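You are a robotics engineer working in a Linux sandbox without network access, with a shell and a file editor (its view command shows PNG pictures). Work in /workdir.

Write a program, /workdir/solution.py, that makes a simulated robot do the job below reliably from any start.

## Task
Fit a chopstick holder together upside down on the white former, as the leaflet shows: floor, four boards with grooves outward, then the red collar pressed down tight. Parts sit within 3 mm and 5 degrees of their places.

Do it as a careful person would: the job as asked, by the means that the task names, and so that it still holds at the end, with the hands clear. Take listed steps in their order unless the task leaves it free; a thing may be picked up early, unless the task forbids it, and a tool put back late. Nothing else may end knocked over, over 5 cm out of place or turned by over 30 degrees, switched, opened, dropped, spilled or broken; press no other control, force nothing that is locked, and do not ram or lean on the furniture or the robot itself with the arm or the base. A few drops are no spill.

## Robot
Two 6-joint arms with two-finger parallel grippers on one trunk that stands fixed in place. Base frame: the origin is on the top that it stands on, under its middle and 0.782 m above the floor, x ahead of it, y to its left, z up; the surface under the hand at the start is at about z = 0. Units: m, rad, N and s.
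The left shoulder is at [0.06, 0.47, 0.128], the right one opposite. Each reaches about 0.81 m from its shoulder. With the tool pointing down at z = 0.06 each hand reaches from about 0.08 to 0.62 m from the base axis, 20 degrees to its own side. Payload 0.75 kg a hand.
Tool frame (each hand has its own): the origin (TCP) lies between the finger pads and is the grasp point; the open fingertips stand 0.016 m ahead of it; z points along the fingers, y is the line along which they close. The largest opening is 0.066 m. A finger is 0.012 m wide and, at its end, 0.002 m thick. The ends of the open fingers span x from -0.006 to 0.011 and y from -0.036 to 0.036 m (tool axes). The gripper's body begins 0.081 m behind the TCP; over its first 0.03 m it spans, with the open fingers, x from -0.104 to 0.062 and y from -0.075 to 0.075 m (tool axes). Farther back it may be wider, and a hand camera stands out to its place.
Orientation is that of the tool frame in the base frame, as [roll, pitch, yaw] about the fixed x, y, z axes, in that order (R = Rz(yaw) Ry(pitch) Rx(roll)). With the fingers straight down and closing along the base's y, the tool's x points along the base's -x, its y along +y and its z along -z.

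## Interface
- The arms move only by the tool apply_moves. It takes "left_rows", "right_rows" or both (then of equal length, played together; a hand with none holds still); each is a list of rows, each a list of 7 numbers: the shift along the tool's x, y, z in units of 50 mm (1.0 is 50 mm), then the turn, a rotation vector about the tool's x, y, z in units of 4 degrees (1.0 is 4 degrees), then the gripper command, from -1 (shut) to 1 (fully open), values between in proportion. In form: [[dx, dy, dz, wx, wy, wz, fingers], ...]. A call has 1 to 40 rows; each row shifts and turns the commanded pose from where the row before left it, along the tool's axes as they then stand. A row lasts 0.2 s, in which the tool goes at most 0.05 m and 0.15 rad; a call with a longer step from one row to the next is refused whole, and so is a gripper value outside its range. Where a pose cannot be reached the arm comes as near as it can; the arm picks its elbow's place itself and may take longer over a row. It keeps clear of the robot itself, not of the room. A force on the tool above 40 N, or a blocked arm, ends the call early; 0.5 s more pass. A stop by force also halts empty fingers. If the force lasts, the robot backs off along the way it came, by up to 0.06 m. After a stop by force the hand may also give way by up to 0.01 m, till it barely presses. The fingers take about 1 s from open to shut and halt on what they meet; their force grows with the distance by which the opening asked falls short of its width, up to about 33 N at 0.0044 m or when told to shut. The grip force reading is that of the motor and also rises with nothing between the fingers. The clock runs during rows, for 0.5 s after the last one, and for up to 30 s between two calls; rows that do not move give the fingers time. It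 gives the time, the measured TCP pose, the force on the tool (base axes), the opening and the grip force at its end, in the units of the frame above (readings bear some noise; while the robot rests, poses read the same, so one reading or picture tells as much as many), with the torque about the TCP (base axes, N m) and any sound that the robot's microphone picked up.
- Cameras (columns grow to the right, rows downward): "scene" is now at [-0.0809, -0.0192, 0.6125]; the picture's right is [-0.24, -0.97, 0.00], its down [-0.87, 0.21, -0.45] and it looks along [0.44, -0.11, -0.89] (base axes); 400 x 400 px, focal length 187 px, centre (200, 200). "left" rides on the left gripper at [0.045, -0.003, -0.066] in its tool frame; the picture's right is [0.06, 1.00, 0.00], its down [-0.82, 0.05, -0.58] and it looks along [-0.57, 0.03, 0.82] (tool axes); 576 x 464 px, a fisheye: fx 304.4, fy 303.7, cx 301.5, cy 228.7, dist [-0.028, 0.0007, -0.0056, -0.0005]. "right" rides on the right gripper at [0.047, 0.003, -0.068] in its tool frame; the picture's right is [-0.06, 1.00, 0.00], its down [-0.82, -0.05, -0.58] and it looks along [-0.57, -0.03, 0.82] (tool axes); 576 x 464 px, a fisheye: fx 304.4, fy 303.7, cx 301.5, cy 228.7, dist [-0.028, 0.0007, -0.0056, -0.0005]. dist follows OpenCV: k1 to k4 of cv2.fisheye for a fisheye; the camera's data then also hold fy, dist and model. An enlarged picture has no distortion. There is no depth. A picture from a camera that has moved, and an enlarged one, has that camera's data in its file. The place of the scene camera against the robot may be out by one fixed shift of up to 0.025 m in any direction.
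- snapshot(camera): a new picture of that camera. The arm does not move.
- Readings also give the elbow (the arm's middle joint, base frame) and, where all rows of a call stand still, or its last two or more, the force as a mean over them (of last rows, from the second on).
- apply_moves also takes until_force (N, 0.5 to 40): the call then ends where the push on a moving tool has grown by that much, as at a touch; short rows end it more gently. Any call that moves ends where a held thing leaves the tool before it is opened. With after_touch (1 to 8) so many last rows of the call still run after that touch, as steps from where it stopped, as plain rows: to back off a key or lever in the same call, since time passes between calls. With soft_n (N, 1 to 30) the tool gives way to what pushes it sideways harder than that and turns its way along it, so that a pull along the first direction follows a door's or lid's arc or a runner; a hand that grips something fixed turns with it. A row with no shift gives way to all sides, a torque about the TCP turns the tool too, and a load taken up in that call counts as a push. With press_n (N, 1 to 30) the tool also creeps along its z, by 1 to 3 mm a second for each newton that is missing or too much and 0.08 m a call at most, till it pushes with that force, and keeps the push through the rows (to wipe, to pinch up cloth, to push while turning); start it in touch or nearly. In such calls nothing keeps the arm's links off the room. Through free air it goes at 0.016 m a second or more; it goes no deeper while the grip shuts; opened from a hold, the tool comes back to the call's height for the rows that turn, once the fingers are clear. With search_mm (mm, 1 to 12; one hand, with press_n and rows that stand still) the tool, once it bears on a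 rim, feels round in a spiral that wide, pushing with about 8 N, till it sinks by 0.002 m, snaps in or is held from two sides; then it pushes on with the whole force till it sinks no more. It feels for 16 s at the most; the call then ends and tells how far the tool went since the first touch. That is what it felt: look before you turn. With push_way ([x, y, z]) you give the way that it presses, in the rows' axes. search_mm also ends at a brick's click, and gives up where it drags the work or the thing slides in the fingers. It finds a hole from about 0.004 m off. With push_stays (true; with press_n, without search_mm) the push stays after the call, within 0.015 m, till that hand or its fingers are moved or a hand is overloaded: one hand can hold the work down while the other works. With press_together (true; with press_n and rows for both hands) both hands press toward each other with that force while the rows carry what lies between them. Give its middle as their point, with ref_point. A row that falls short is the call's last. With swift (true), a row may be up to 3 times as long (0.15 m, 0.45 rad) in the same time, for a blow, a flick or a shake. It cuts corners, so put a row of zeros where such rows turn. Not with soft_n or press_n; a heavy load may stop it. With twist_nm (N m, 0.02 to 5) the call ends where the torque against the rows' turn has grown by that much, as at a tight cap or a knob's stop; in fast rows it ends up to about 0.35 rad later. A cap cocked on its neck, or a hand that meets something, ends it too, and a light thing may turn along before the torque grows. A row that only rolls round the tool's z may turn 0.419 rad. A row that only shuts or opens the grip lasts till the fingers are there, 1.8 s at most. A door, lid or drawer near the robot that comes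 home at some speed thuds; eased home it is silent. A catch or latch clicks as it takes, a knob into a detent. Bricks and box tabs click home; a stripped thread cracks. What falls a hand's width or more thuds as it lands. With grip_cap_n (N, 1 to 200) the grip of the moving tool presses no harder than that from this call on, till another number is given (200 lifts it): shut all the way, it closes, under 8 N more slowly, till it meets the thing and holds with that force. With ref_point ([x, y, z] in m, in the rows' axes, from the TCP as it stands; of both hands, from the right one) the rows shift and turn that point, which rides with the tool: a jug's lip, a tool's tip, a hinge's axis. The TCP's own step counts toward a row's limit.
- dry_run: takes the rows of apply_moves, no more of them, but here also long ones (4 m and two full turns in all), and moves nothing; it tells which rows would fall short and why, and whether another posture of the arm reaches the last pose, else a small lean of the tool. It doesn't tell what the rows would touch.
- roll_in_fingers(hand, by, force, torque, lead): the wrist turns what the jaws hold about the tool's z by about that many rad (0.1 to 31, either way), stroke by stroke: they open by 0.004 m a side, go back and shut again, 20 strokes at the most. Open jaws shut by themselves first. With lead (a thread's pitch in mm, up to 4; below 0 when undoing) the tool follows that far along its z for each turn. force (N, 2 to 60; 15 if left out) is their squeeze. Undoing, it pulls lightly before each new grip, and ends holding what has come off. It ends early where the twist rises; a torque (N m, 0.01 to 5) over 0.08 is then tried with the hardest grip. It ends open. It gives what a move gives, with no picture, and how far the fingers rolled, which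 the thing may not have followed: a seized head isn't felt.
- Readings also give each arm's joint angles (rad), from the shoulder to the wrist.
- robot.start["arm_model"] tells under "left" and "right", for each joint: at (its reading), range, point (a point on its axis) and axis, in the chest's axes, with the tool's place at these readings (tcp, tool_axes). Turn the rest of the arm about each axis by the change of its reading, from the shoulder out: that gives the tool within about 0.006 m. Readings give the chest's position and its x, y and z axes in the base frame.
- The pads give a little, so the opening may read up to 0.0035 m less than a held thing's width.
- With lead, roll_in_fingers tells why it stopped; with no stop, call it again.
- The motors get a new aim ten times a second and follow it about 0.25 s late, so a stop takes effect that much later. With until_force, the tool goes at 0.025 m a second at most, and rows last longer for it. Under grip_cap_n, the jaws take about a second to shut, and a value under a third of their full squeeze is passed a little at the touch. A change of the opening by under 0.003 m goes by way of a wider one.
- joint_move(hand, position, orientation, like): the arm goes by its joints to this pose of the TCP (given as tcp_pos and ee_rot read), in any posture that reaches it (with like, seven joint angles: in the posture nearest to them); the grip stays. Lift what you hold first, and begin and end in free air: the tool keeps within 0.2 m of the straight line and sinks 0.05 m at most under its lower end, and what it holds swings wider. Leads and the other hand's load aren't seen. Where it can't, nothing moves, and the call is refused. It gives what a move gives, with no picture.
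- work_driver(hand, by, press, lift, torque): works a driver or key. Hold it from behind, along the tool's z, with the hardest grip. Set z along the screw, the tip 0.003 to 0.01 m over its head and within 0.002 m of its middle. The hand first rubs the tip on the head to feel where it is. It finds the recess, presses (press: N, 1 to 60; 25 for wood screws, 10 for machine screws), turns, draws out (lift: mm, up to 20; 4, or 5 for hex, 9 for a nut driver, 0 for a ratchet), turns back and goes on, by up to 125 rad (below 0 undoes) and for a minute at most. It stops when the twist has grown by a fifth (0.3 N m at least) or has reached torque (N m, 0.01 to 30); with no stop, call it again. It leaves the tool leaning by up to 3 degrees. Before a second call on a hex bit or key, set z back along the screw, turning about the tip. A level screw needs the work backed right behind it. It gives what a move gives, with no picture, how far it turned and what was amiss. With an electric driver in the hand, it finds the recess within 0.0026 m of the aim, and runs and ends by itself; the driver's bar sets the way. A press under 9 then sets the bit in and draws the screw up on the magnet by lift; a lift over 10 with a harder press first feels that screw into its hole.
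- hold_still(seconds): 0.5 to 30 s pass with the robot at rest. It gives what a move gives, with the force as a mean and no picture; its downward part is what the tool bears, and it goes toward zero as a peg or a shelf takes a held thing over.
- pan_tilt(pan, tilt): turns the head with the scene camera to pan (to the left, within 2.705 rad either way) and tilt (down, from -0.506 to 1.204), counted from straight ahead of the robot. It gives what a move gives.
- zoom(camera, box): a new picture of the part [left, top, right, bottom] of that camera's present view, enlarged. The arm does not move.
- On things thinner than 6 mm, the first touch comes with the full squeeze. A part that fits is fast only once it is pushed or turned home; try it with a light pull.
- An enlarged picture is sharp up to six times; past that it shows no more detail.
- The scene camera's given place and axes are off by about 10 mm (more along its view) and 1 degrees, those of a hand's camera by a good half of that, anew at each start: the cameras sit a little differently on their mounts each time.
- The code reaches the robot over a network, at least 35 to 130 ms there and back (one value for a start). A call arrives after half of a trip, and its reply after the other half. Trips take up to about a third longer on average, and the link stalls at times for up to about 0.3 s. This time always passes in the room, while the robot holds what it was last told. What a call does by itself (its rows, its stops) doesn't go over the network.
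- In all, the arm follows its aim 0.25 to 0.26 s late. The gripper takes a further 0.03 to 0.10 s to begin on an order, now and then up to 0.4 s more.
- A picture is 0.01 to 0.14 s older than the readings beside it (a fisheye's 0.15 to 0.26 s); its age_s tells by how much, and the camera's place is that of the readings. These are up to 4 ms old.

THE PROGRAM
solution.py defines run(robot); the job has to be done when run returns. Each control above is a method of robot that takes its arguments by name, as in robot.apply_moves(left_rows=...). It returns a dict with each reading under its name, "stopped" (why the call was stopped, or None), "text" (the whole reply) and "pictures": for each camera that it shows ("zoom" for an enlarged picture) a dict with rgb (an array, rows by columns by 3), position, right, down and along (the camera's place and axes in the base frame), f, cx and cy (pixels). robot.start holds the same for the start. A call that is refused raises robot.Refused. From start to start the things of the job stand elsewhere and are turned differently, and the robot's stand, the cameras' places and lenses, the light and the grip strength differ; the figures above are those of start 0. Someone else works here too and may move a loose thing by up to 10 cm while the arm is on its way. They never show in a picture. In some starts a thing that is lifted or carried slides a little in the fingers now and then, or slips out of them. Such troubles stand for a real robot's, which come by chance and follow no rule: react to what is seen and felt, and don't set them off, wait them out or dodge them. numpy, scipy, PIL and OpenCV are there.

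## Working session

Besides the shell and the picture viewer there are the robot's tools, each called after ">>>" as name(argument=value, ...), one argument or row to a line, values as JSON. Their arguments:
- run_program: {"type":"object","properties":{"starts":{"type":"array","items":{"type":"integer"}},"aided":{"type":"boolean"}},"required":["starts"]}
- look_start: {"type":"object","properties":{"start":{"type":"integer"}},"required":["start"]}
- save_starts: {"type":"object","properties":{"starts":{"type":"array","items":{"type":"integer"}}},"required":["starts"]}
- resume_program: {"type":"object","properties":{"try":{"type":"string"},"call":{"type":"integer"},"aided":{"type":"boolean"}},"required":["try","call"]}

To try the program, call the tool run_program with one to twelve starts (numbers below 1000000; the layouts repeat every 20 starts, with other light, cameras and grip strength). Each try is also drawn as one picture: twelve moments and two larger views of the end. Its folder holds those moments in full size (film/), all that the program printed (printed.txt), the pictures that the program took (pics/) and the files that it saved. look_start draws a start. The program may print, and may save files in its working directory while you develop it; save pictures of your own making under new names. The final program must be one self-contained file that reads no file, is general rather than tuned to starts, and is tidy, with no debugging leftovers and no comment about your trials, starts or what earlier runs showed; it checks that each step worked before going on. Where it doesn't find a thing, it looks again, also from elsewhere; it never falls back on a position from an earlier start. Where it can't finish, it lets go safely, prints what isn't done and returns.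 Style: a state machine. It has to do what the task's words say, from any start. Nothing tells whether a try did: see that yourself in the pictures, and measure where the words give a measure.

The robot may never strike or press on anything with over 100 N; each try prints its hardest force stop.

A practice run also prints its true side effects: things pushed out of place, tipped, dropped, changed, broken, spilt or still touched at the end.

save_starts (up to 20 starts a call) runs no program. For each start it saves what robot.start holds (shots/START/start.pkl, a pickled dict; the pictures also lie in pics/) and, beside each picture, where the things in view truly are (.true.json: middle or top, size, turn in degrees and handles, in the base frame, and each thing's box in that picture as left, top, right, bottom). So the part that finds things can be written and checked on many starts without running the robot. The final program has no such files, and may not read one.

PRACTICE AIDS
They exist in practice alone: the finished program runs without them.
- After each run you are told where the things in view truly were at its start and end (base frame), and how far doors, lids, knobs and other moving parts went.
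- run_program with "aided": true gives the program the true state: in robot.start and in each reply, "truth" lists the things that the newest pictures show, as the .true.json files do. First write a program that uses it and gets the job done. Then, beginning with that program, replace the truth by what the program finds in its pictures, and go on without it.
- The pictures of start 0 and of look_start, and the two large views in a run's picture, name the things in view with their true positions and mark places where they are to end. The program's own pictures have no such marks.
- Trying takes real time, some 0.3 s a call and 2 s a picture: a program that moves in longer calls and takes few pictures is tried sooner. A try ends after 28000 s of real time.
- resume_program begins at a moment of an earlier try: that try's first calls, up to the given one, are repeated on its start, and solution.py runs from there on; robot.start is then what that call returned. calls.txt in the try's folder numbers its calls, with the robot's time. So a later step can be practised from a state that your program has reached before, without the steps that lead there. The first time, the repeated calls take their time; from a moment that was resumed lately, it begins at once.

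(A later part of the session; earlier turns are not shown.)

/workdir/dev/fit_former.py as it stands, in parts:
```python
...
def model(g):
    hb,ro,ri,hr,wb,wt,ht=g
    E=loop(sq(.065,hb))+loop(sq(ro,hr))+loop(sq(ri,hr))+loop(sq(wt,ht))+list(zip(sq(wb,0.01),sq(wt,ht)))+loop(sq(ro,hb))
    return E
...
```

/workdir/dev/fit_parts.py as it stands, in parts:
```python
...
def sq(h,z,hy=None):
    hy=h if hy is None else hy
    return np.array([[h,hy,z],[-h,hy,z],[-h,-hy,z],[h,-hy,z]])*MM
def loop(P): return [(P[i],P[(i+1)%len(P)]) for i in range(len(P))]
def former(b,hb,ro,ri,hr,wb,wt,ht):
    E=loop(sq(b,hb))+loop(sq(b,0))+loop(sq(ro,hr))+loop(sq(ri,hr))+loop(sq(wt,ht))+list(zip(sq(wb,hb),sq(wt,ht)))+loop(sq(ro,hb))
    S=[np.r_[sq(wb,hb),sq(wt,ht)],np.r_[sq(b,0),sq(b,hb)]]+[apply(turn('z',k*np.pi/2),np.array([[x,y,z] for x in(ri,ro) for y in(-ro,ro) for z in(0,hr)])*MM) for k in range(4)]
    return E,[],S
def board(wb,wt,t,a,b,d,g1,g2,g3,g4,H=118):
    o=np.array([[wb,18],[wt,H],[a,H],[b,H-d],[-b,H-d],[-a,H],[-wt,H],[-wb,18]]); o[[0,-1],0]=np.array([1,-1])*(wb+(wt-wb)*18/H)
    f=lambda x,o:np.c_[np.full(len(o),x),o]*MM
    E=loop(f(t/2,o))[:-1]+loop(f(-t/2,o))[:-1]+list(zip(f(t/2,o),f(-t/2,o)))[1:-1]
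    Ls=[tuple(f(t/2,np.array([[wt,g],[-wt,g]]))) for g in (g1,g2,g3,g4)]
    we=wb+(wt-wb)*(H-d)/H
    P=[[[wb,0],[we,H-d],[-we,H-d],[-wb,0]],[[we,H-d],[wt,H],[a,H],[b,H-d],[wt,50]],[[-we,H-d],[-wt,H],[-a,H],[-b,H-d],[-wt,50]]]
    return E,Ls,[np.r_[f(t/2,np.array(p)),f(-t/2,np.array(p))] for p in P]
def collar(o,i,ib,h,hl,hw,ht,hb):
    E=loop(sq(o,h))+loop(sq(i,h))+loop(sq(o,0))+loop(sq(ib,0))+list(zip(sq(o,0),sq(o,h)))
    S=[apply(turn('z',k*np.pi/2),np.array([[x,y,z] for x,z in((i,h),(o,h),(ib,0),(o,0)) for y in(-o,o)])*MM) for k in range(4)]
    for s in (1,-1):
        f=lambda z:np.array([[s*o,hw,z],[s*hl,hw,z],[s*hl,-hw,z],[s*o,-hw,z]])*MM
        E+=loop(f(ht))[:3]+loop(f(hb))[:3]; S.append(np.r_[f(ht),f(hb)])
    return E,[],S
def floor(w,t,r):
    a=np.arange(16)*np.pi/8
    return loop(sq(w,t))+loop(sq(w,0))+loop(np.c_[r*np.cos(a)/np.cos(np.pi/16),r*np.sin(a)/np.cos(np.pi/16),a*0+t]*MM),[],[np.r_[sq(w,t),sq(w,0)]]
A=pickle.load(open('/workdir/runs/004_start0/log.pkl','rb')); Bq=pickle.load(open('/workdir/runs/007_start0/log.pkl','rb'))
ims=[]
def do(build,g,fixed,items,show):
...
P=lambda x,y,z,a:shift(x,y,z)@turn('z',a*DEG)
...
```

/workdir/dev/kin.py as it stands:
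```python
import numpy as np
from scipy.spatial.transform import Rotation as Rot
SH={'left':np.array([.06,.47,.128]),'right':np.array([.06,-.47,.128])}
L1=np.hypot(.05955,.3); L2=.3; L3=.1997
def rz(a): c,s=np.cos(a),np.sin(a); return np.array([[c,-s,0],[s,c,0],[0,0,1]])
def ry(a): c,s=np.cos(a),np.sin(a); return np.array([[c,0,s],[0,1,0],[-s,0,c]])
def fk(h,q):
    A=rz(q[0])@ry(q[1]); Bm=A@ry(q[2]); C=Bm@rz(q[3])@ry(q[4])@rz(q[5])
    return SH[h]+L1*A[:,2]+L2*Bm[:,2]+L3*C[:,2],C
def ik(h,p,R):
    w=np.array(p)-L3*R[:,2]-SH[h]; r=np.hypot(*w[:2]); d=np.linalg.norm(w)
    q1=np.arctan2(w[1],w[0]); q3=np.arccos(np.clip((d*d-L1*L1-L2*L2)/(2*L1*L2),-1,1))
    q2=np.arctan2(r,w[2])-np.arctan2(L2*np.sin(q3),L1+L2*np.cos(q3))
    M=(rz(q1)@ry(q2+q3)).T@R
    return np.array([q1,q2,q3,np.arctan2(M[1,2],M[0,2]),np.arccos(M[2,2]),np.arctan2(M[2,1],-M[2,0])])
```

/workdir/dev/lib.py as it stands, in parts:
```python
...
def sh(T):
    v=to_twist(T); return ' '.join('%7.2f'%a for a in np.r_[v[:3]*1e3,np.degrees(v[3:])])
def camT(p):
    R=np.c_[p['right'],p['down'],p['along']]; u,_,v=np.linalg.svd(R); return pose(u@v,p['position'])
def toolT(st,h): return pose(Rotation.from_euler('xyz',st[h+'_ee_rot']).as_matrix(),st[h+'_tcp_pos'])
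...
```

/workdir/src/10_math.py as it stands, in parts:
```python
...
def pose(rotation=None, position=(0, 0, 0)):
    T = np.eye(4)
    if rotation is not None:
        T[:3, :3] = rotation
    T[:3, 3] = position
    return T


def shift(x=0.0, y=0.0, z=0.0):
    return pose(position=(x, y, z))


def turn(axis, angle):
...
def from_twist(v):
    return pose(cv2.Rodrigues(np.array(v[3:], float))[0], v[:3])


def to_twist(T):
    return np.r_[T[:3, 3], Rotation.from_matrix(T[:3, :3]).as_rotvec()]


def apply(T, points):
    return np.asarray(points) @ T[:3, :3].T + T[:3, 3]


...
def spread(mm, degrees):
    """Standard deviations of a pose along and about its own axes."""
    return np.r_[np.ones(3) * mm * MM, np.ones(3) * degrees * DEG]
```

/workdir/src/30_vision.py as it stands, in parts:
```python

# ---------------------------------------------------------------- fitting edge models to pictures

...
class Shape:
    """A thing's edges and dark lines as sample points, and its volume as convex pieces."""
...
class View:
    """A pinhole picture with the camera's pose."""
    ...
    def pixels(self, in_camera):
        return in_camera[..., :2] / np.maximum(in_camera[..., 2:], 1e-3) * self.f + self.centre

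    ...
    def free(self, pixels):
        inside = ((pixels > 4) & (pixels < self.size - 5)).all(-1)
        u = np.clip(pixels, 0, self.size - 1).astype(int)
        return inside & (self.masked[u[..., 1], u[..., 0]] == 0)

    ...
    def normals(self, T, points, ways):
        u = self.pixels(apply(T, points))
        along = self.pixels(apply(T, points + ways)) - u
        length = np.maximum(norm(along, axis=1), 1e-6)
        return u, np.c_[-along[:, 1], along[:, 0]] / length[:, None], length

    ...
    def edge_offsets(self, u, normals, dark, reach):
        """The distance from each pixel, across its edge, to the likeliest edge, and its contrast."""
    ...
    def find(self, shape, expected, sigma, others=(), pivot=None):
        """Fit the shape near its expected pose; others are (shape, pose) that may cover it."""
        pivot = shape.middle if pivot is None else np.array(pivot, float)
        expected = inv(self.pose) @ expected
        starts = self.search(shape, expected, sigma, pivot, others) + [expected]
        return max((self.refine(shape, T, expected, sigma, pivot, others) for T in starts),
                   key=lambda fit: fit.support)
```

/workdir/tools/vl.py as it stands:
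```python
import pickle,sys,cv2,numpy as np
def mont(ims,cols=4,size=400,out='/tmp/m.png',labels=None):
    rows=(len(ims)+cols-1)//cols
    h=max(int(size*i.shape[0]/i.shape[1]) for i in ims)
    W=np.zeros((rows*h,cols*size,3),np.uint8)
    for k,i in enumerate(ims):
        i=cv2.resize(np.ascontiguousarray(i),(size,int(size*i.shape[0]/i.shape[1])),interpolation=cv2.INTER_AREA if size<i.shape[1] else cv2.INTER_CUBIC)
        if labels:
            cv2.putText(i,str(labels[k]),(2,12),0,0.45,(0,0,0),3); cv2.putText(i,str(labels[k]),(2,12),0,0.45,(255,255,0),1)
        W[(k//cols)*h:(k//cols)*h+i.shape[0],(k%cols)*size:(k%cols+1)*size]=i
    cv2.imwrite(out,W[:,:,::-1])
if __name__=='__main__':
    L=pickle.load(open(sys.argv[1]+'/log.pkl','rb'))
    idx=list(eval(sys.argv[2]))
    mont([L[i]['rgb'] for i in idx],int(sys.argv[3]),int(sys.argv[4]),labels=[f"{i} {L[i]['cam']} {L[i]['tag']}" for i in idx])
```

View /tmp/m.png

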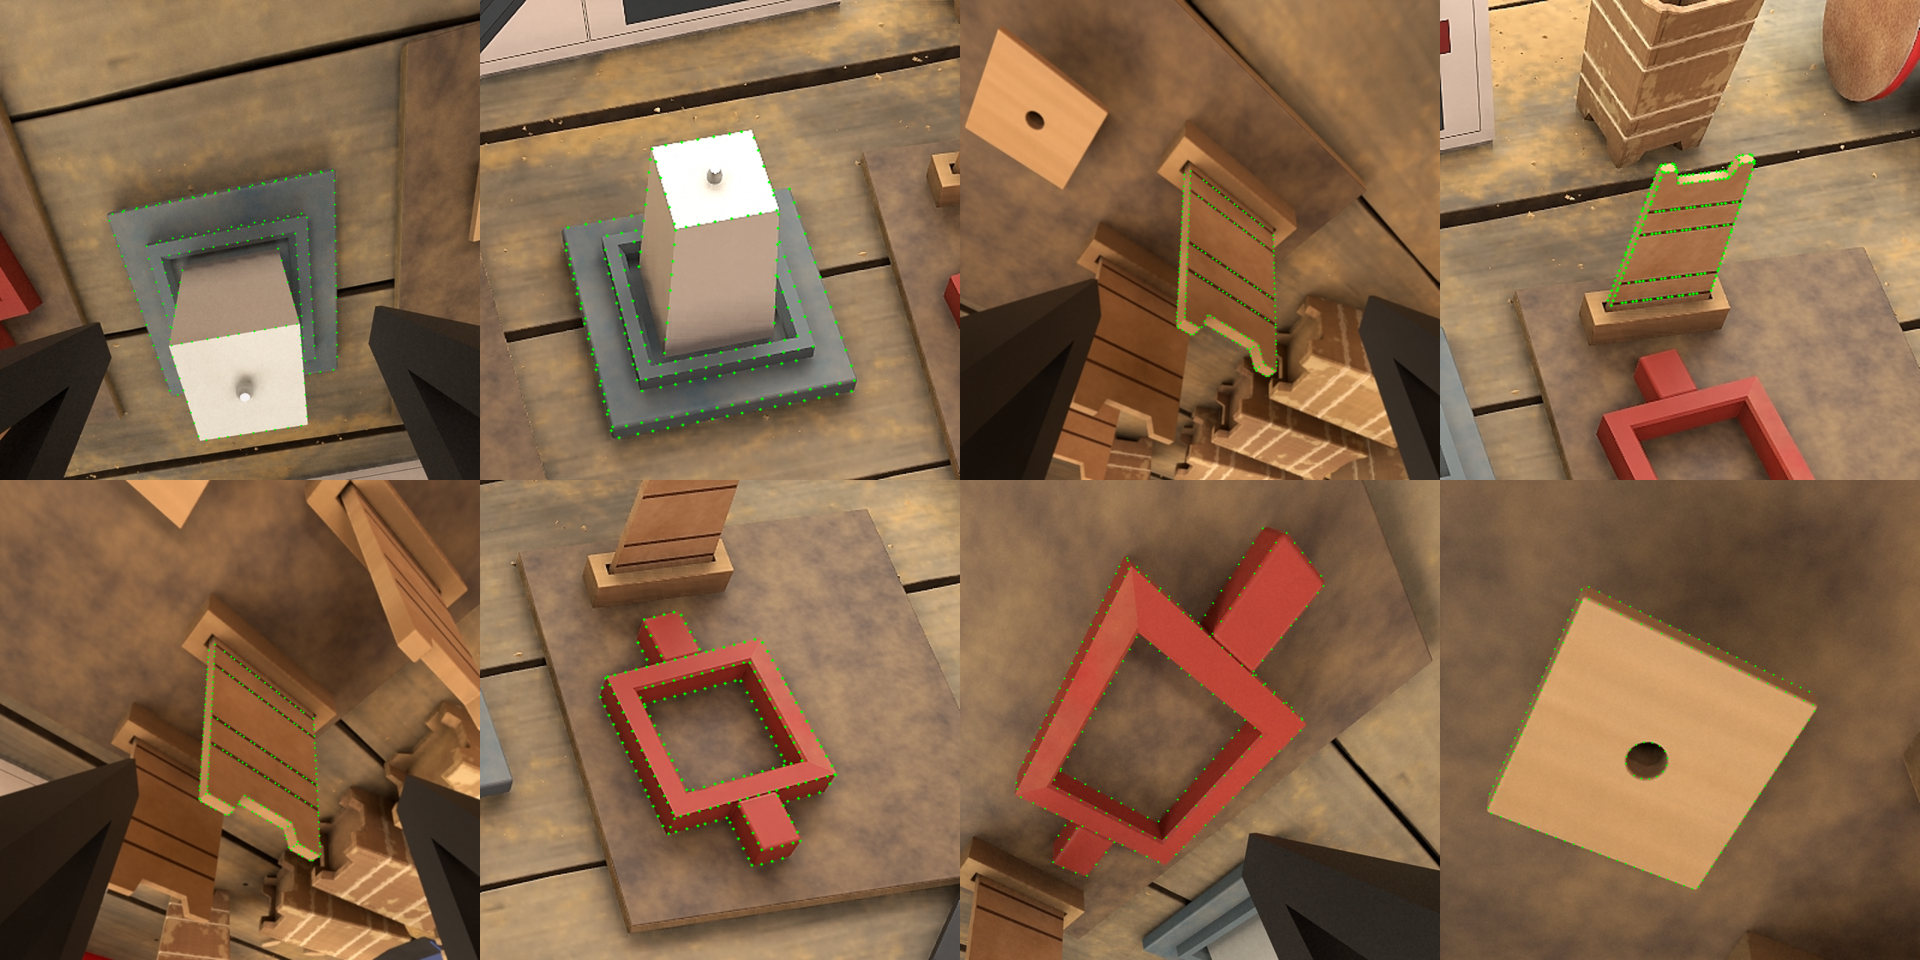

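```bash
cd /workdir/dev; cat > fit_kin.py <<'E'
from fit_parts import *
import kin
from scipy.optimize import least_squares
def former2(b,he,hb,ro,ri,hr,wb,wt,ht,b0,h0):
    E=loop(sq(b,he))+loop(sq(b0,h0))+loop(sq(ro,hr))+loop(sq(ri,hr))+loop(sq(wt,ht))+list(zip(sq(wb,hb),sq(wt,ht)))+loop(sq(ro,hb))
    S=[np.r_[sq(wb,hb),sq(wt,ht)],np.r_[sq(b0,h0),sq(b,he)]]+[apply(turn('z',k*np.pi/2),np.array([[x,y,z] for x in(ri,ro) for y in(-ro,ro) for z in(0,hr)])*MM) for k in range(4)]
    return E,[],S
def collar2(o,ob,i,ib,h,hi,hib,hl,hw,ht,hb):
    E=loop(sq(o,h))+loop(sq(i,hi))+loop(sq(ob,0))+loop(sq(ib,hib))+list(zip(sq(ob,0),sq(o,h)))
    S=[apply(turn('z',k*np.pi/2),np.array([[x,y*x,z] for x,z in((i,hi),(o,h),(ib,hib),(ob,0)) for y in(-1,1)])*MM) for k in range(4)]
    for s in (1,-1):
        f=lambda z:np.array([[s*o,hw,z],[s*hl,hw,z],[s*hl,-hw,z],[s*o,-hw,z]])*MM
        E+=loop(f(ht))[:3]+loop(f(hb))[:3]; S.append(np.r_[f(ht),f(hb)])
    return E,[],S
do(former2,dict(b=64.5,he=10.9,hb=10.9,ro=46.2,ri=39.1,hr=21.6,wb=29.6,wt=24.4,ht=111.6,b0=64.5,h0=0),['b'],[(p,P(.325,-.15,0,0)) for p in A[::2]+[A[3],A[7],Bq[6]]],[])
do(collar2,dict(o=44.5,ob=44.5,i=32.3,ib=32.8,h=18,hi=18,hib=2,hl=74.5,hw=11,ht=16,hb=1),['ob'],[(Bq[i],P(.262,-.324,.009,4)) for i in (5,16,17,18)],[])
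SF=Shape(*former(65,10.89,46.53,39.39,21.79,29.89,24.6,112.44)); SN=Shape(*board(29.5,23.5,5.3,16.05,13.15,9.05,22.5,38.7,75.3,91.5)); SL=Shape(*floor(24,4.9,4.05)); SC=Shape(*collar(44.5,32.24,32.55,16.8,74.2,10.7,16.1,0))
objs=[(SF,P(.325,-.15,0,0)),(SN,P(.369,-.331,.009,176)),(SL,P(.282,.01,.025,3)),(SC,P(.262,-.324,.009,4))]
items=[(p,0) for p in A[::2]]+[(Bq[i],1) for i in (19,20,21)]+[(Bq[i],2) for i in (13,14,15)]+[(Bq[i],3) for i in (16,17,18)]
obs=[]
for p,k in items:
    f=View(p,camT(p)).find(*objs[k],spread(10,np.array([3,3,5]))); T=toolT(p['state'],'right'); X=inv(T)@camT(p)
    cov=inv(f.information)+np.diag(spread(.1,.03)**2)
    obs.append((k,f.in_camera,np.linalg.cholesky(inv(cov)).T,camT(p),X))
X=np.mean([to_twist(o[4]) for o in obs],0); print('mount',X*1e3,np.std([to_twist(o[4]) for o in obs],0)*1e3); X=from_twist(X)
def res(x,pr=False):
    out=[]
    for k,Tc,W,C,_ in obs:
        T=C@inv(X); q=kin.ik('right',T[:3,3],T[:3,:3]); r=np.hypot(*(T[:2,3]-kin.SH['right'][:2]))
        p,R=kin.fk('right',q+x[:6]+[0,x[12]*np.sin(q[1]),0,0,0,0]); O=objs[k][1]@from_twist(x[17+6*k:23+6*k]); Tc=Tc.copy(); Tc[:3,3]*=1+x[13+k]
        e=to_twist(inv(Tc)@inv(pose(R,p)@X@from_twist(x[6:12]))@O); out.append(W@e)
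        if pr: print(k,sh(from_twist(e)),'chi',norm(W@e).round(1))
    return np.concatenate(out+[x[:6]/.1,x[6:12]/spread(5,1),[x[12]/.05],x[13:17]/.02,x[17:]/np.tile(spread(.5,np.array([.1,.1,.3])),4)])
s=least_squares(res,np.zeros(41),x_scale=1e-3); res(s.x,True)
print('off',np.degrees(s.x[:6]),'mount',sh(from_twist(s.x[6:12])),'sag',np.degrees(s.x[12]),'scale%',s.x[13:17]*100)
for k in range(4): print(sh(from_twist(s.x[17+6*k:23+6*k])))
E
time python3 fit_kin.py; cd ..; python3 tools/vl.py runs/007_start0 "[26,27,28,22]" 4 480
```

```text
[0.89 0.89 0.9  0.93 0.88 0.79 0.93 0.92 0.9  0.89 0.9  0.9  0.87 0.9  0.9 ] 0.1575818379720052
{'b': 64.5, 'he': 10.48, 'hb': 21.15, 'ro': 46.12, 'ri': 39.05, 'hr': 21.28, 'wb': 29.08, 'wt': 24.44, 'ht': 111.0, 'b0': 63.99, 'h0': -1.81} med 0.14
[0.94 0.95 0.92 0.96 0.92 0.86 0.96 0.95 0.98 0.95 0.95 0.95 0.91 0.94 0.93]
{'b': 64.5, 'he': 10.49, 'hb': 21.16, 'ro': 46.13, 'ri': 39.05, 'hr': 21.29, 'wb': 29.08, 'wt': 24.44, 'ht': 110.99, 'b0': 63.99, 'h0': -1.8} med 0.14
[0.79 0.79 0.68 0.67] 0.12909799814224243
{'o': 45.21, 'ob': 44.5, 'i': 32.95, 'ib': 32.96, 'h': 20.95, 'hi': 19.37, 'hib': 4.14, 'hl': 75.5, 'hw': 10.87, 'ht': 19.86, 'hb': 3.63} med 0.12
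[0.94 0.99 0.92 0.94]
{'o': 45.23, 'ob': 44.5, 'i': 32.96, 'ib': 32.97, 'h': 21.08, 'hi': 19.51, 'hib': 4.27, 'hl': 75.53, 'hw': 10.88, 'ht': 20.0, 'hb': 3.75} med 0.12
mount [  47.13    2.74  -68.06 -469.18 -497.93 1573.1 ] [0.28 0.21 0.21 0.6  0.67 0.74]
0   -0.00    0.08    0.30    0.01    0.02   -0.02 chi 1.5
0   -0.05    0.28    0.07   -0.03   -0.00   -0.04 chi 2.8
0    0.17   -0.02   -0.44   -0.11   -0.01    0.02 chi 2.2
0    0.14   -0.22   -0.02   -0.12   -0.05    0.03 chi 2.7
0   -0.31   -0.11    0.05    0.09    0.12    0.07 chi 3.1
0   -0.31   -0.16   -0.06    0.10    0.12    0.02 chi 3.6
0    0.10    0.03   -0.09   -0.12   -0.04    0.00 chi 1.8
0   -0.11   -0.27   -0.27   -0.15   -0.04    0.00 chi 3.2
0    0.15    0.09    0.32   -0.03    0.01   -0.04 chi 2.3
0   -0.06    0.11   -0.12   -0.01    0.01   -0.03 chi 1.5
0    0.02   -0.00   -0.05    0.15   -0.02   -0.01 chi 1.9
0    0.07    0.19   -0.16    0.15   -0.03   -0.02 chi 2.2
1   -0.27    0.31    0.25    0.00    0.25   -0.04 chi 4.6
1   -0.15   -0.06    0.60   -0.07   -0.14   -0.08 chi 5.5
1    0.32    0.05   -0.57    0.05   -0.02    0.02 chi 5.0
2    0.06   -0.48   -0.57   -0.04   -0.36    0.03 chi 4.9
2    0.15    0.35   -0.20   -0.02   -0.20   -0.01 chi 3.1
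2   -0.20    0.35    0.70    0.34   -0.16   -0.01 chi 3.6
3   -0.12   -0.12    0.06    0.01    0.09    0.03 chi 1.8
3    0.03   -0.08    0.22   -0.10    0.03   -0.04 chi 1.5
3    0.10   -0.01   -0.36   -0.13   -0.11    0.07 chi 2.2
off [-0.62 -0.59  0.6   2.45 -1.24  4.84] mount    1.83   -0.53   12.92    0.68   -0.45   -0.21 sag 0.3288030546938386 scale% [-0.44 -0.89 -0.56 -0.12]
   1.25    1.13    0.14    0.02   -0.06    0.18
  -0.84   -1.30    0.73    0.11   -0.18    0.46
   1.23    0.42   -1.27    0.03    0.15    0.55
   0.91    1.16    0.46    0.02   -0.05    0.04
real	0m11.901s
user	0m22.119s
sys	0m0.423s
```

View /tmp/m.png

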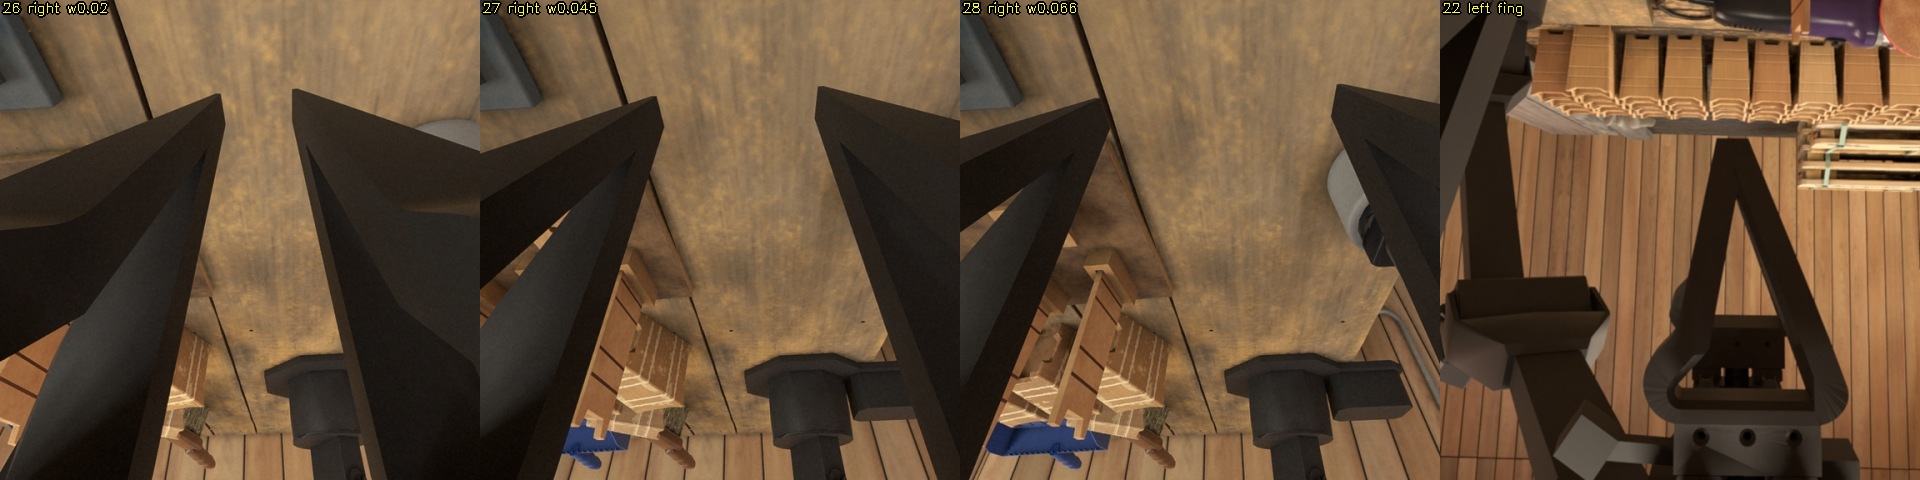

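```bash
cd /workdir/dev; cat > fit_fing.py <<'E'
from lib import *
from scipy.optimize import least_squares
for s in (0,1,2,3):
    d=pickle.load(open(f'/workdir/shots/{s}/start.pkl','rb'))
    print(s,[sh(inv(toolT(d,h))@camT(d['pictures'][h])) for h in HANDS])
Bq=pickle.load(open('/workdir/runs/007_start0/log.pkl','rb'))
X=from_twist(np.array([47.13,2.74,-68.06,-469.18,-497.93,1573.1])*1e-3)@from_twist(np.r_[np.array([1.83,-.53,12.92])*MM,np.array([.68,-.45,-.21])*DEG])
items=[Bq[i] for i in (26,27,28)]
vs=[View(p,X) for p in items]
def edges(g,w):
    xa,xb,y0,xc,yc,xd,yd,th=g; E=[]
    for s in (1,-1):
        P=lambda x,y,z:np.array([x,s*(w*500+y),z])*MM
        E+=[(P(xa,y0,16),P(xb,y0,16)),(P(xb,y0,16),P(xc,yc,-19)),(P(xa,y0+th,16),P(xd,yd,-14))]
    E=np.array(E); s=np.linspace(.1,.9,14)
    return (E[:,:1]+(E[:,1:]-E[:,:1])*s[:,None]).reshape(-1,3),np.repeat(E[:,1]-E[:,0],14,0)*.01
x=np.array([4,-3,0,-13,2,12,13,1.0,0,0,0,0])
def Tc(x): return inv(X)@from_twist([0,x[8]*MM,x[9]*MM,x[11]*DEG,0,x[10]*DEG])
for r in (30,30,20,20,12,8,5,3,3):
    obs=[]
    for v,p in zip(vs,items):
        P,D=edges(x[:8],p['state']['right_opening']); u,n,_=v.normals(Tc(x),P,D); o,c=v.edge_offsets(u,n,np.zeros(len(u),bool),r); obs.append((u+n*o[:,None],n,v.free(u)&(c>.1)))
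    def res(x): return np.concatenate([((v.pixels(apply(Tc(x),edges(x[:8],p['state']['right_opening'])[0]))-q)*n).sum(1)[ok] for v,p,(q,n,ok) in zip(vs,items,obs)]+[(x-x0)*.05])
    x0=x.copy(); s=least_squares(res,x,loss='cauchy',f_scale=r/3); x=s.x
print(x,np.median(abs(s.fun))); print('mount',sh(inv(Tc(x))))
ims=[]
for v,p in zip(vs,items):
    im=v.rgb.copy()
    for q in v.pixels(apply(Tc(x),edges(x[:8],p['state']['right_opening'])[0])): cv2.circle(im,tuple(int(round(a)) for a in q),1,(0,255,0),-1)
    ims.append(im)
for h in HANDS:
    A=np.array([pickle.load(open(f'/workdir/shots/{s}/start.pkl','rb'))['pictures'][h]['rgb'] for s in range(20)]).mean(0).astype(np.uint8); ims.append(A)
mont(ims[1:],4,450)
E
python3 fit_fing.py
```

```text
0 ['  45.44   -3.02  -66.19  -28.09  -26.48   83.52', '  46.97    2.61  -68.07  -26.90  -28.54   90.15']
1 ['  47.70   -2.97  -68.81  -28.08  -26.34   83.56', '  47.17    2.60  -68.27  -26.80  -28.46   90.19']
2 ['  46.78   -2.27  -68.87  -28.22  -26.35   83.62', '  47.30    3.54  -68.08  -26.98  -28.48   90.22']
3 ['  47.45   -2.43  -68.69  -28.16  -26.42   83.65', '  47.20    2.76  -68.27  -26.86  -28.50   90.20']
[  5.09  -1.62   0.09 -14.12   3.48  20.8   -4.8   11.12  -0.45   1.49  -0.53  -0.44] 0.21189594929619682
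mount   39.99    5.42  -58.64  -25.52  -28.85   90.56
```

View /tmp/m.png

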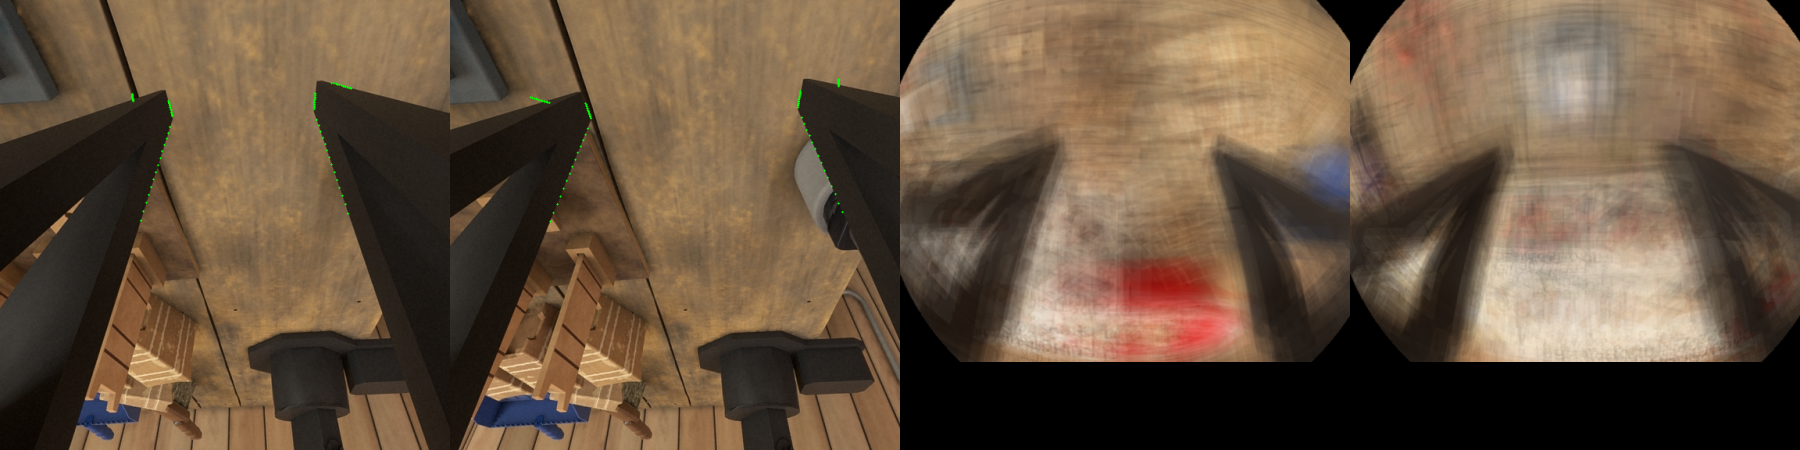

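```bash
cd /workdir/dev; python3 - <<'E'
s=open('fit_fing.py').read()
s=s.replace("for r in (30,30,20,20,12,8,5,3,3):","""x=np.array([5.6,-1.62,.09,-14.12,3.48,12,13,.8,-.45,1.49,-.53,-.44])
def r0(y):
    z=x.copy(); z[[0,5,6]]=y; out=[]
    for k,ls in ((0,(((297,89),(480,152)),((217,94),(0,176)))),(2,(((1340-960,85),(1440-960,105)),((1096-960,99),(0,144))))):
        u=vs[k].pixels(apply(Tc(z),edges(z[:8],items[k]['state']['right_opening'])[0])).reshape(6,14,2)
        for e,(a,b) in zip((2,5),ls):
            a=np.array(a)*1.2;b=np.array(b)*1.2;n=np.array([a[1]-b[1],b[0]-a[0]]); out.append((u[e]-a)@n/norm(n))
    return np.concatenate(out)
x[[0,5,6]]=least_squares(r0,x[[0,5,6]]).x; print(x)
for r in (6,5,3,3):""").replace("for s in (0,1,2,3):","for s in ():").replace("mont(ims[1:],4,450)","mont(ims[:3],3,400)")
open('fit_fing.py','w').write(s)
E
python3 fit_fing.py
```

```text
[  8.14  -1.62   0.09 -14.12   3.48  12.41  19.69   0.8   -0.45   1.49  -0.53  -0.44]
[  8.36  -1.6    0.07 -14.04   3.44  14.24  15.1    1.58  -0.38   1.4   -0.4   -0.32] 0.12849128830310225
mount   40.00    5.14  -58.56  -25.64  -28.72   90.47
```

View /tmp/m.png

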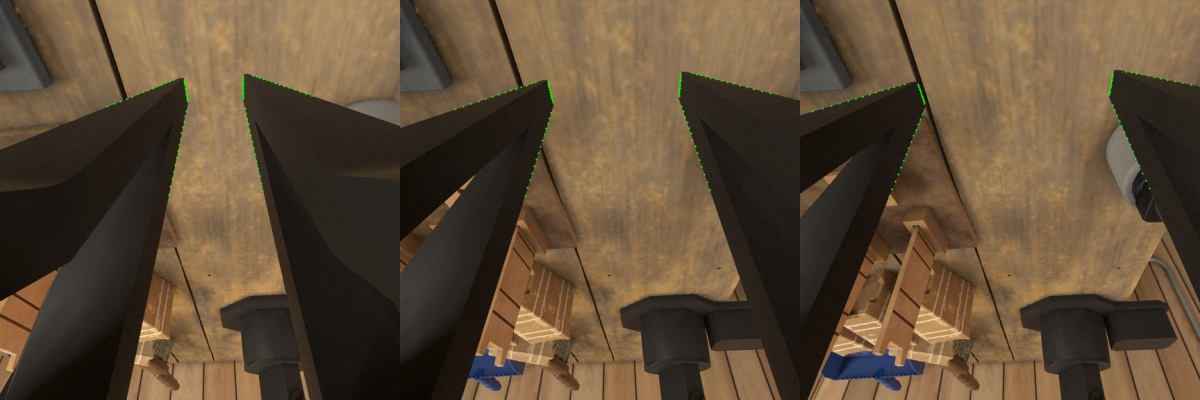

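```bash
cd /workdir
cat > src/20_shapes.py <<'E'
E
rm src/20_shapes.py; cat > src/40_shapes.py <<'E'


# ---------------------------------------------------------------- the things, in their own frames

TRAY_TOP = 9 * MM
PEDESTAL_TOP = 25 * MM
TROUGH_BOTTOM = 12 * MM
RIM_TOP = 22 * MM
FORMER_TOP = 112 * MM
PIN_TOP = 119 * MM
FLOOR_THICKNESS = 5 * MM
BOARD_HEIGHT = 118 * MM
BOARD_THICKNESS = 5.4 * MM
TAPER = 6 / 118
OUTER_HALF = 35 * MM
FINGERTIP = np.array([3.4, 0, 16]) * MM
WIDEST = 66 * MM


def square(half, z):
    return np.array([[half, half, z], [-half, half, z], [-half, -half, z], [half, -half, z]]) * MM


def ring(corners):
    return list(zip(corners, np.roll(corners, -1, axis=0)))


def frame_walls(section):
    """The four mitred walls of a square frame with this cross section (half width, z)."""
    wall = np.array([[r, side * r, z] for r, z in section for side in (-1, 1)]) * MM
    return [apply(turn("z", k * np.pi / 2), wall) for k in range(4)]


def former_shape():
    foot, top = square(29.55, 12), square(24.45, 112.1)
    edges = ring(square(64.7, 11.3)) + ring(square(46.25, 22.1)) + ring(square(39.15, 22.1))
    edges += ring(top) + list(zip(foot, top))
    pieces = [np.r_[foot, top], np.r_[square(64.7, 0), square(64.7, 11.3)]]
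    return Shape(edges, pieces=pieces + frame_walls([(39.15, 0), (46.25, 0), (46.25, 22), (39.15, 22)]))


def floor_shape():
    angles = np.arange(12) * np.pi / 6
    hole = np.c_[4.2 * np.cos(angles), 4.2 * np.sin(angles), np.full(12, 5)] * MM
    bottom, top = square(23.9, 0.1), square(23.9, 5)
    return Shape(ring(top) + ring(bottom) + ring(hole), pieces=[np.r_[bottom, top]])


def board_shape(half):
    """A side board standing on its wide end: z up, grooves toward +x; half is that end's, in mm."""
    def width(z):
        return half - TAPER * z

    def face(side, outline):
        return np.c_[np.full(len(outline), side * BOARD_THICKNESS / 2), np.array(outline) * MM]

    def mirrored(outline):
        return [(-y, z) for y, z in reversed(outline)]

    right = [(half, 0), (width(118), 118), (16.05, 118), (13.15, 109)]
    front, back = (face(side, right + mirrored(right)) for side in (1, -1))
    edges = ring(front)[:-1] + ring(back)[:-1] + list(zip(front, back))[1:-1]
    grooves = [face(1, [(width(z) - 1, z), (1 - width(z), z)]) for z in (22.5, 38.7, 75.3, 91.5)]
    body = [(half, 0), (width(109), 109)]
    leg = [(width(109), 109), (width(118), 118), (16.05, 118), (13.15, 109), (16, 90)]
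    pieces = [np.r_[face(1, p), face(-1, p)] for p in (body + mirrored(body), leg, mirrored(leg))]
    return Shape(edges, grooves, pieces)


def collar_shape():
    section = [(44.5, 17), (32.3, 17), (32.6, 0), (44.5, 0)]
    edges = [edge for r, z in section for edge in ring(square(r, z))]
    pieces = frame_walls(section)
    for side in (1, -1):
        top, bottom = (np.array([[44.5 * side, 10.7, z], [74.2 * side, 10.7, z], [74.2 * side, -10.7, z],
                                 [44.5 * side, -10.7, z]]) * MM for z in (16.2, 0.2))
        edges += ring(top)[:3] + ring(bottom)[:3]
        pieces.append(np.r_[top, bottom])
    return Shape(edges, pieces=pieces)


def finger_shape(opening):
    """Both fingers in the tool frame, with the outline that their own camera sees."""
    edges, pieces = [], []
    for side in (1, -1):
        corners = np.array([[8.4, 0.07, 16], [-1.6, 0.07, 16], [-14.0, 3.44, -19], [8.4, 1.58, 16],
                            [14.2, 15.1, -14], [-1.6, 1.6, 16], [-24, 6, -47], [-24, 25, -47],
                            [21, 4, -47], [21, 30, -47]]) * MM
        corners[:, 1] = side * (corners[:, 1] + opening / 2)
        edges += [corners[[0, 1]], corners[[1, 2]], corners[[3, 4]]]
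        pieces.append(corners)
    return Shape(edges, pieces=pieces, spacing=0.7 * MM)


FORMER = former_shape()
FLOOR = floor_shape()
NARROW = board_shape(29.5)
WIDE = board_shape(35.0)
COLLAR = collar_shape()
E
cat > src/50_arm.py <<'E'


# ---------------------------------------------------------------- the arms

DOWN = pose(np.diag([-1.0, 1.0, -1.0]))


class Trouble(Exception):
    """A step did not work out."""


class Linkage:
    """One arm's geometry: waist, shoulder, elbow and a roll-pitch-roll wrist."""

    WRIST_RANGE = np.array([2.95, 2.12, 2.97])

    def __init__(self, model, chest):
        points = np.array(model["point"])
        self.shoulder = points[1] + chest
        self.upper = norm(points[3] - points[1])
        self.fore = norm(points[5] - points[3])
        self.hand = norm(model["tcp"] - points[5])

    def frames(self, q):
        """Elbow, wrist and tool poses."""
        elbow = shift(*self.shoulder) @ turn("z", q[0]) @ turn("y", q[1]) @ shift(z=self.upper)
        wrist = elbow @ turn("y", q[2]) @ shift(z=self.fore) @ turn("z", q[3])
        return elbow, wrist, wrist @ turn("y", q[4]) @ turn("z", q[5]) @ shift(z=self.hand)

    def forward(self, q):
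        return self.frames(q)[2]

    def joints(self, T):
        w = T[:3, 3] - self.hand * T[:3, 2] - self.shoulder
        waist = np.arctan2(w[1], w[0])
        bend = (w @ w - self.upper ** 2 - self.fore ** 2) / (2 * self.upper * self.fore)
        elbow = np.arccos(np.clip(bend, -1, 1))
        shoulder = np.arctan2(np.hypot(w[0], w[1]), w[2]) - np.arctan2(
            self.fore * np.sin(elbow), self.upper + self.fore * np.cos(elbow))
        M = (turn("z", waist) @ turn("y", shoulder + elbow)).T @ T
        return np.array([waist, shoulder, elbow, np.arctan2(M[1, 2], M[0, 2]),
                         np.arccos(np.clip(M[2, 2], -1, 1)), np.arctan2(M[2, 1], -M[2, 0])])

    def reaches(self, T):
        q = self.joints(T)
        return 0.12 < q[2] < 2.7 and q[1] < 1.38 and q[4] > 0.25 and (np.abs(q[3:]) < self.WRIST_RANGE).all()

    def gravity(self, q):
        """Roughly, the torques (N m) that the arm's own weight puts on its joints."""
        elbow, wrist, tool = self.frames(q)
        hand = apply(tool, (-0.015, 0, -0.11))
        e, w = elbow[:3, 3], wrist[:3, 3]
        at_wrist = 7 * (hand - w)
        at_elbow = at_wrist + 11 * (w - e)
        at_shoulder = at_elbow + 19 * (e - self.shoulder)
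        levers = np.array([at_shoulder, at_elbow, at_wrist, at_wrist, at_wrist])
        axes = np.array([elbow[:3, 1], elbow[:3, 1], wrist[:3, 2], wrist[:3, 1], tool[:3, 2]])
        return np.r_[0, levers[:, 0] * axes[:, 1] - levers[:, 1] * axes[:, 0]]
E
cat > dev/reach.py <<'E'
from lib import *
d=pickle.load(open('/workdir/shots/0/start.pkl','rb'))
K={h:Linkage(d['arm_model'][h],np.array(d['chest position'])) for h in HANDS}
print(vars(K['left']),vars(K['right']))
def layouts():
    out=[]
    for s in range(20):
        th={}
        for c in ['scene','left','right']:
            for t in json.load(open(f'/workdir/shots/{s}/pics/000_{c}.true.json'))['things']: th[(t['name'],tuple(t['centre']))]=t
        out.append(list(th.values()))
    return out
# tool in board frame
def grip(z,tilt,cam,depth=0): return shift(z=z)@turn('y',tilt*DEG)@turn('z',0 if cam<0 else np.pi)@DOWN@shift(-FINGERTIP[0],0,-FINGERTIP[2]+depth)
if __name__=='__main__':
    GL=grip(.075,62,-1,.006); GR=grip(.103,-12,1); Q=[]
    for th in layouts():
        for t in th:
            if 'side board' in t['name'] and t['centre'][1]>0:
                B=shift(*t['centre'][:2],.009)@turn('z',(t['yaw']-90)*DEG)
                for dz in (0,.07): Q.append(K['left'].joints(shift(z=dz)@B@GL))
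    Q=np.degrees(Q); print(Q.min(0),Q.max(0))
    for az in (120,135,150,165):
        B=shift(.21,0,.05)@turn('z',az*DEG); print(az,np.degrees(K['left'].joints(B@GL)),np.degrees(K['right'].joints(shift(z=.035)@B@GR)),apply(B@GL,(0,0,-.2)))
E
cd dev; python3 reach.py
```

```text
{'shoulder': array([0.06, 0.47, 0.13]), 'upper': np.float64(0.3059287989058892), 'fore': np.float64(0.3000032833153664), 'hand': np.float64(0.19972566184644375)} {'shoulder': array([ 0.06, -0.47,  0.13]), 'upper': np.float64(0.30590184700325035), 'fore': np.float64(0.30001274972907405), 'hand': np.float64(0.19972546157162838)}
[-102.83    0.24   73.36   59.43   45.73   38.46] [-57.76  45.56 132.63  99.11  84.37  81.45]
120 [-79.63  17.06 114.72 124.53  21.1   44.09] [ 67.9   32.05  55.82   9.48  84.76 127.64] [0.12 0.16 0.22]
135 [-87.    20.88 109.23  96.15  36.46  59.45] [ 67.13  34.57  51.89  11.11  88.98 112.37] [0.08 0.13 0.22]
150 [-91.82  26.7  100.35  80.99  52.    63.22] [66.75 37.57 47.09 11.94 93.83 97.71] [0.05 0.09 0.22]
165 [-94.15  33.79  88.82  70.57  66.86  64.12] [66.77 40.92 41.57 12.03 99.06 83.51] [0.03 0.05 0.22]
```

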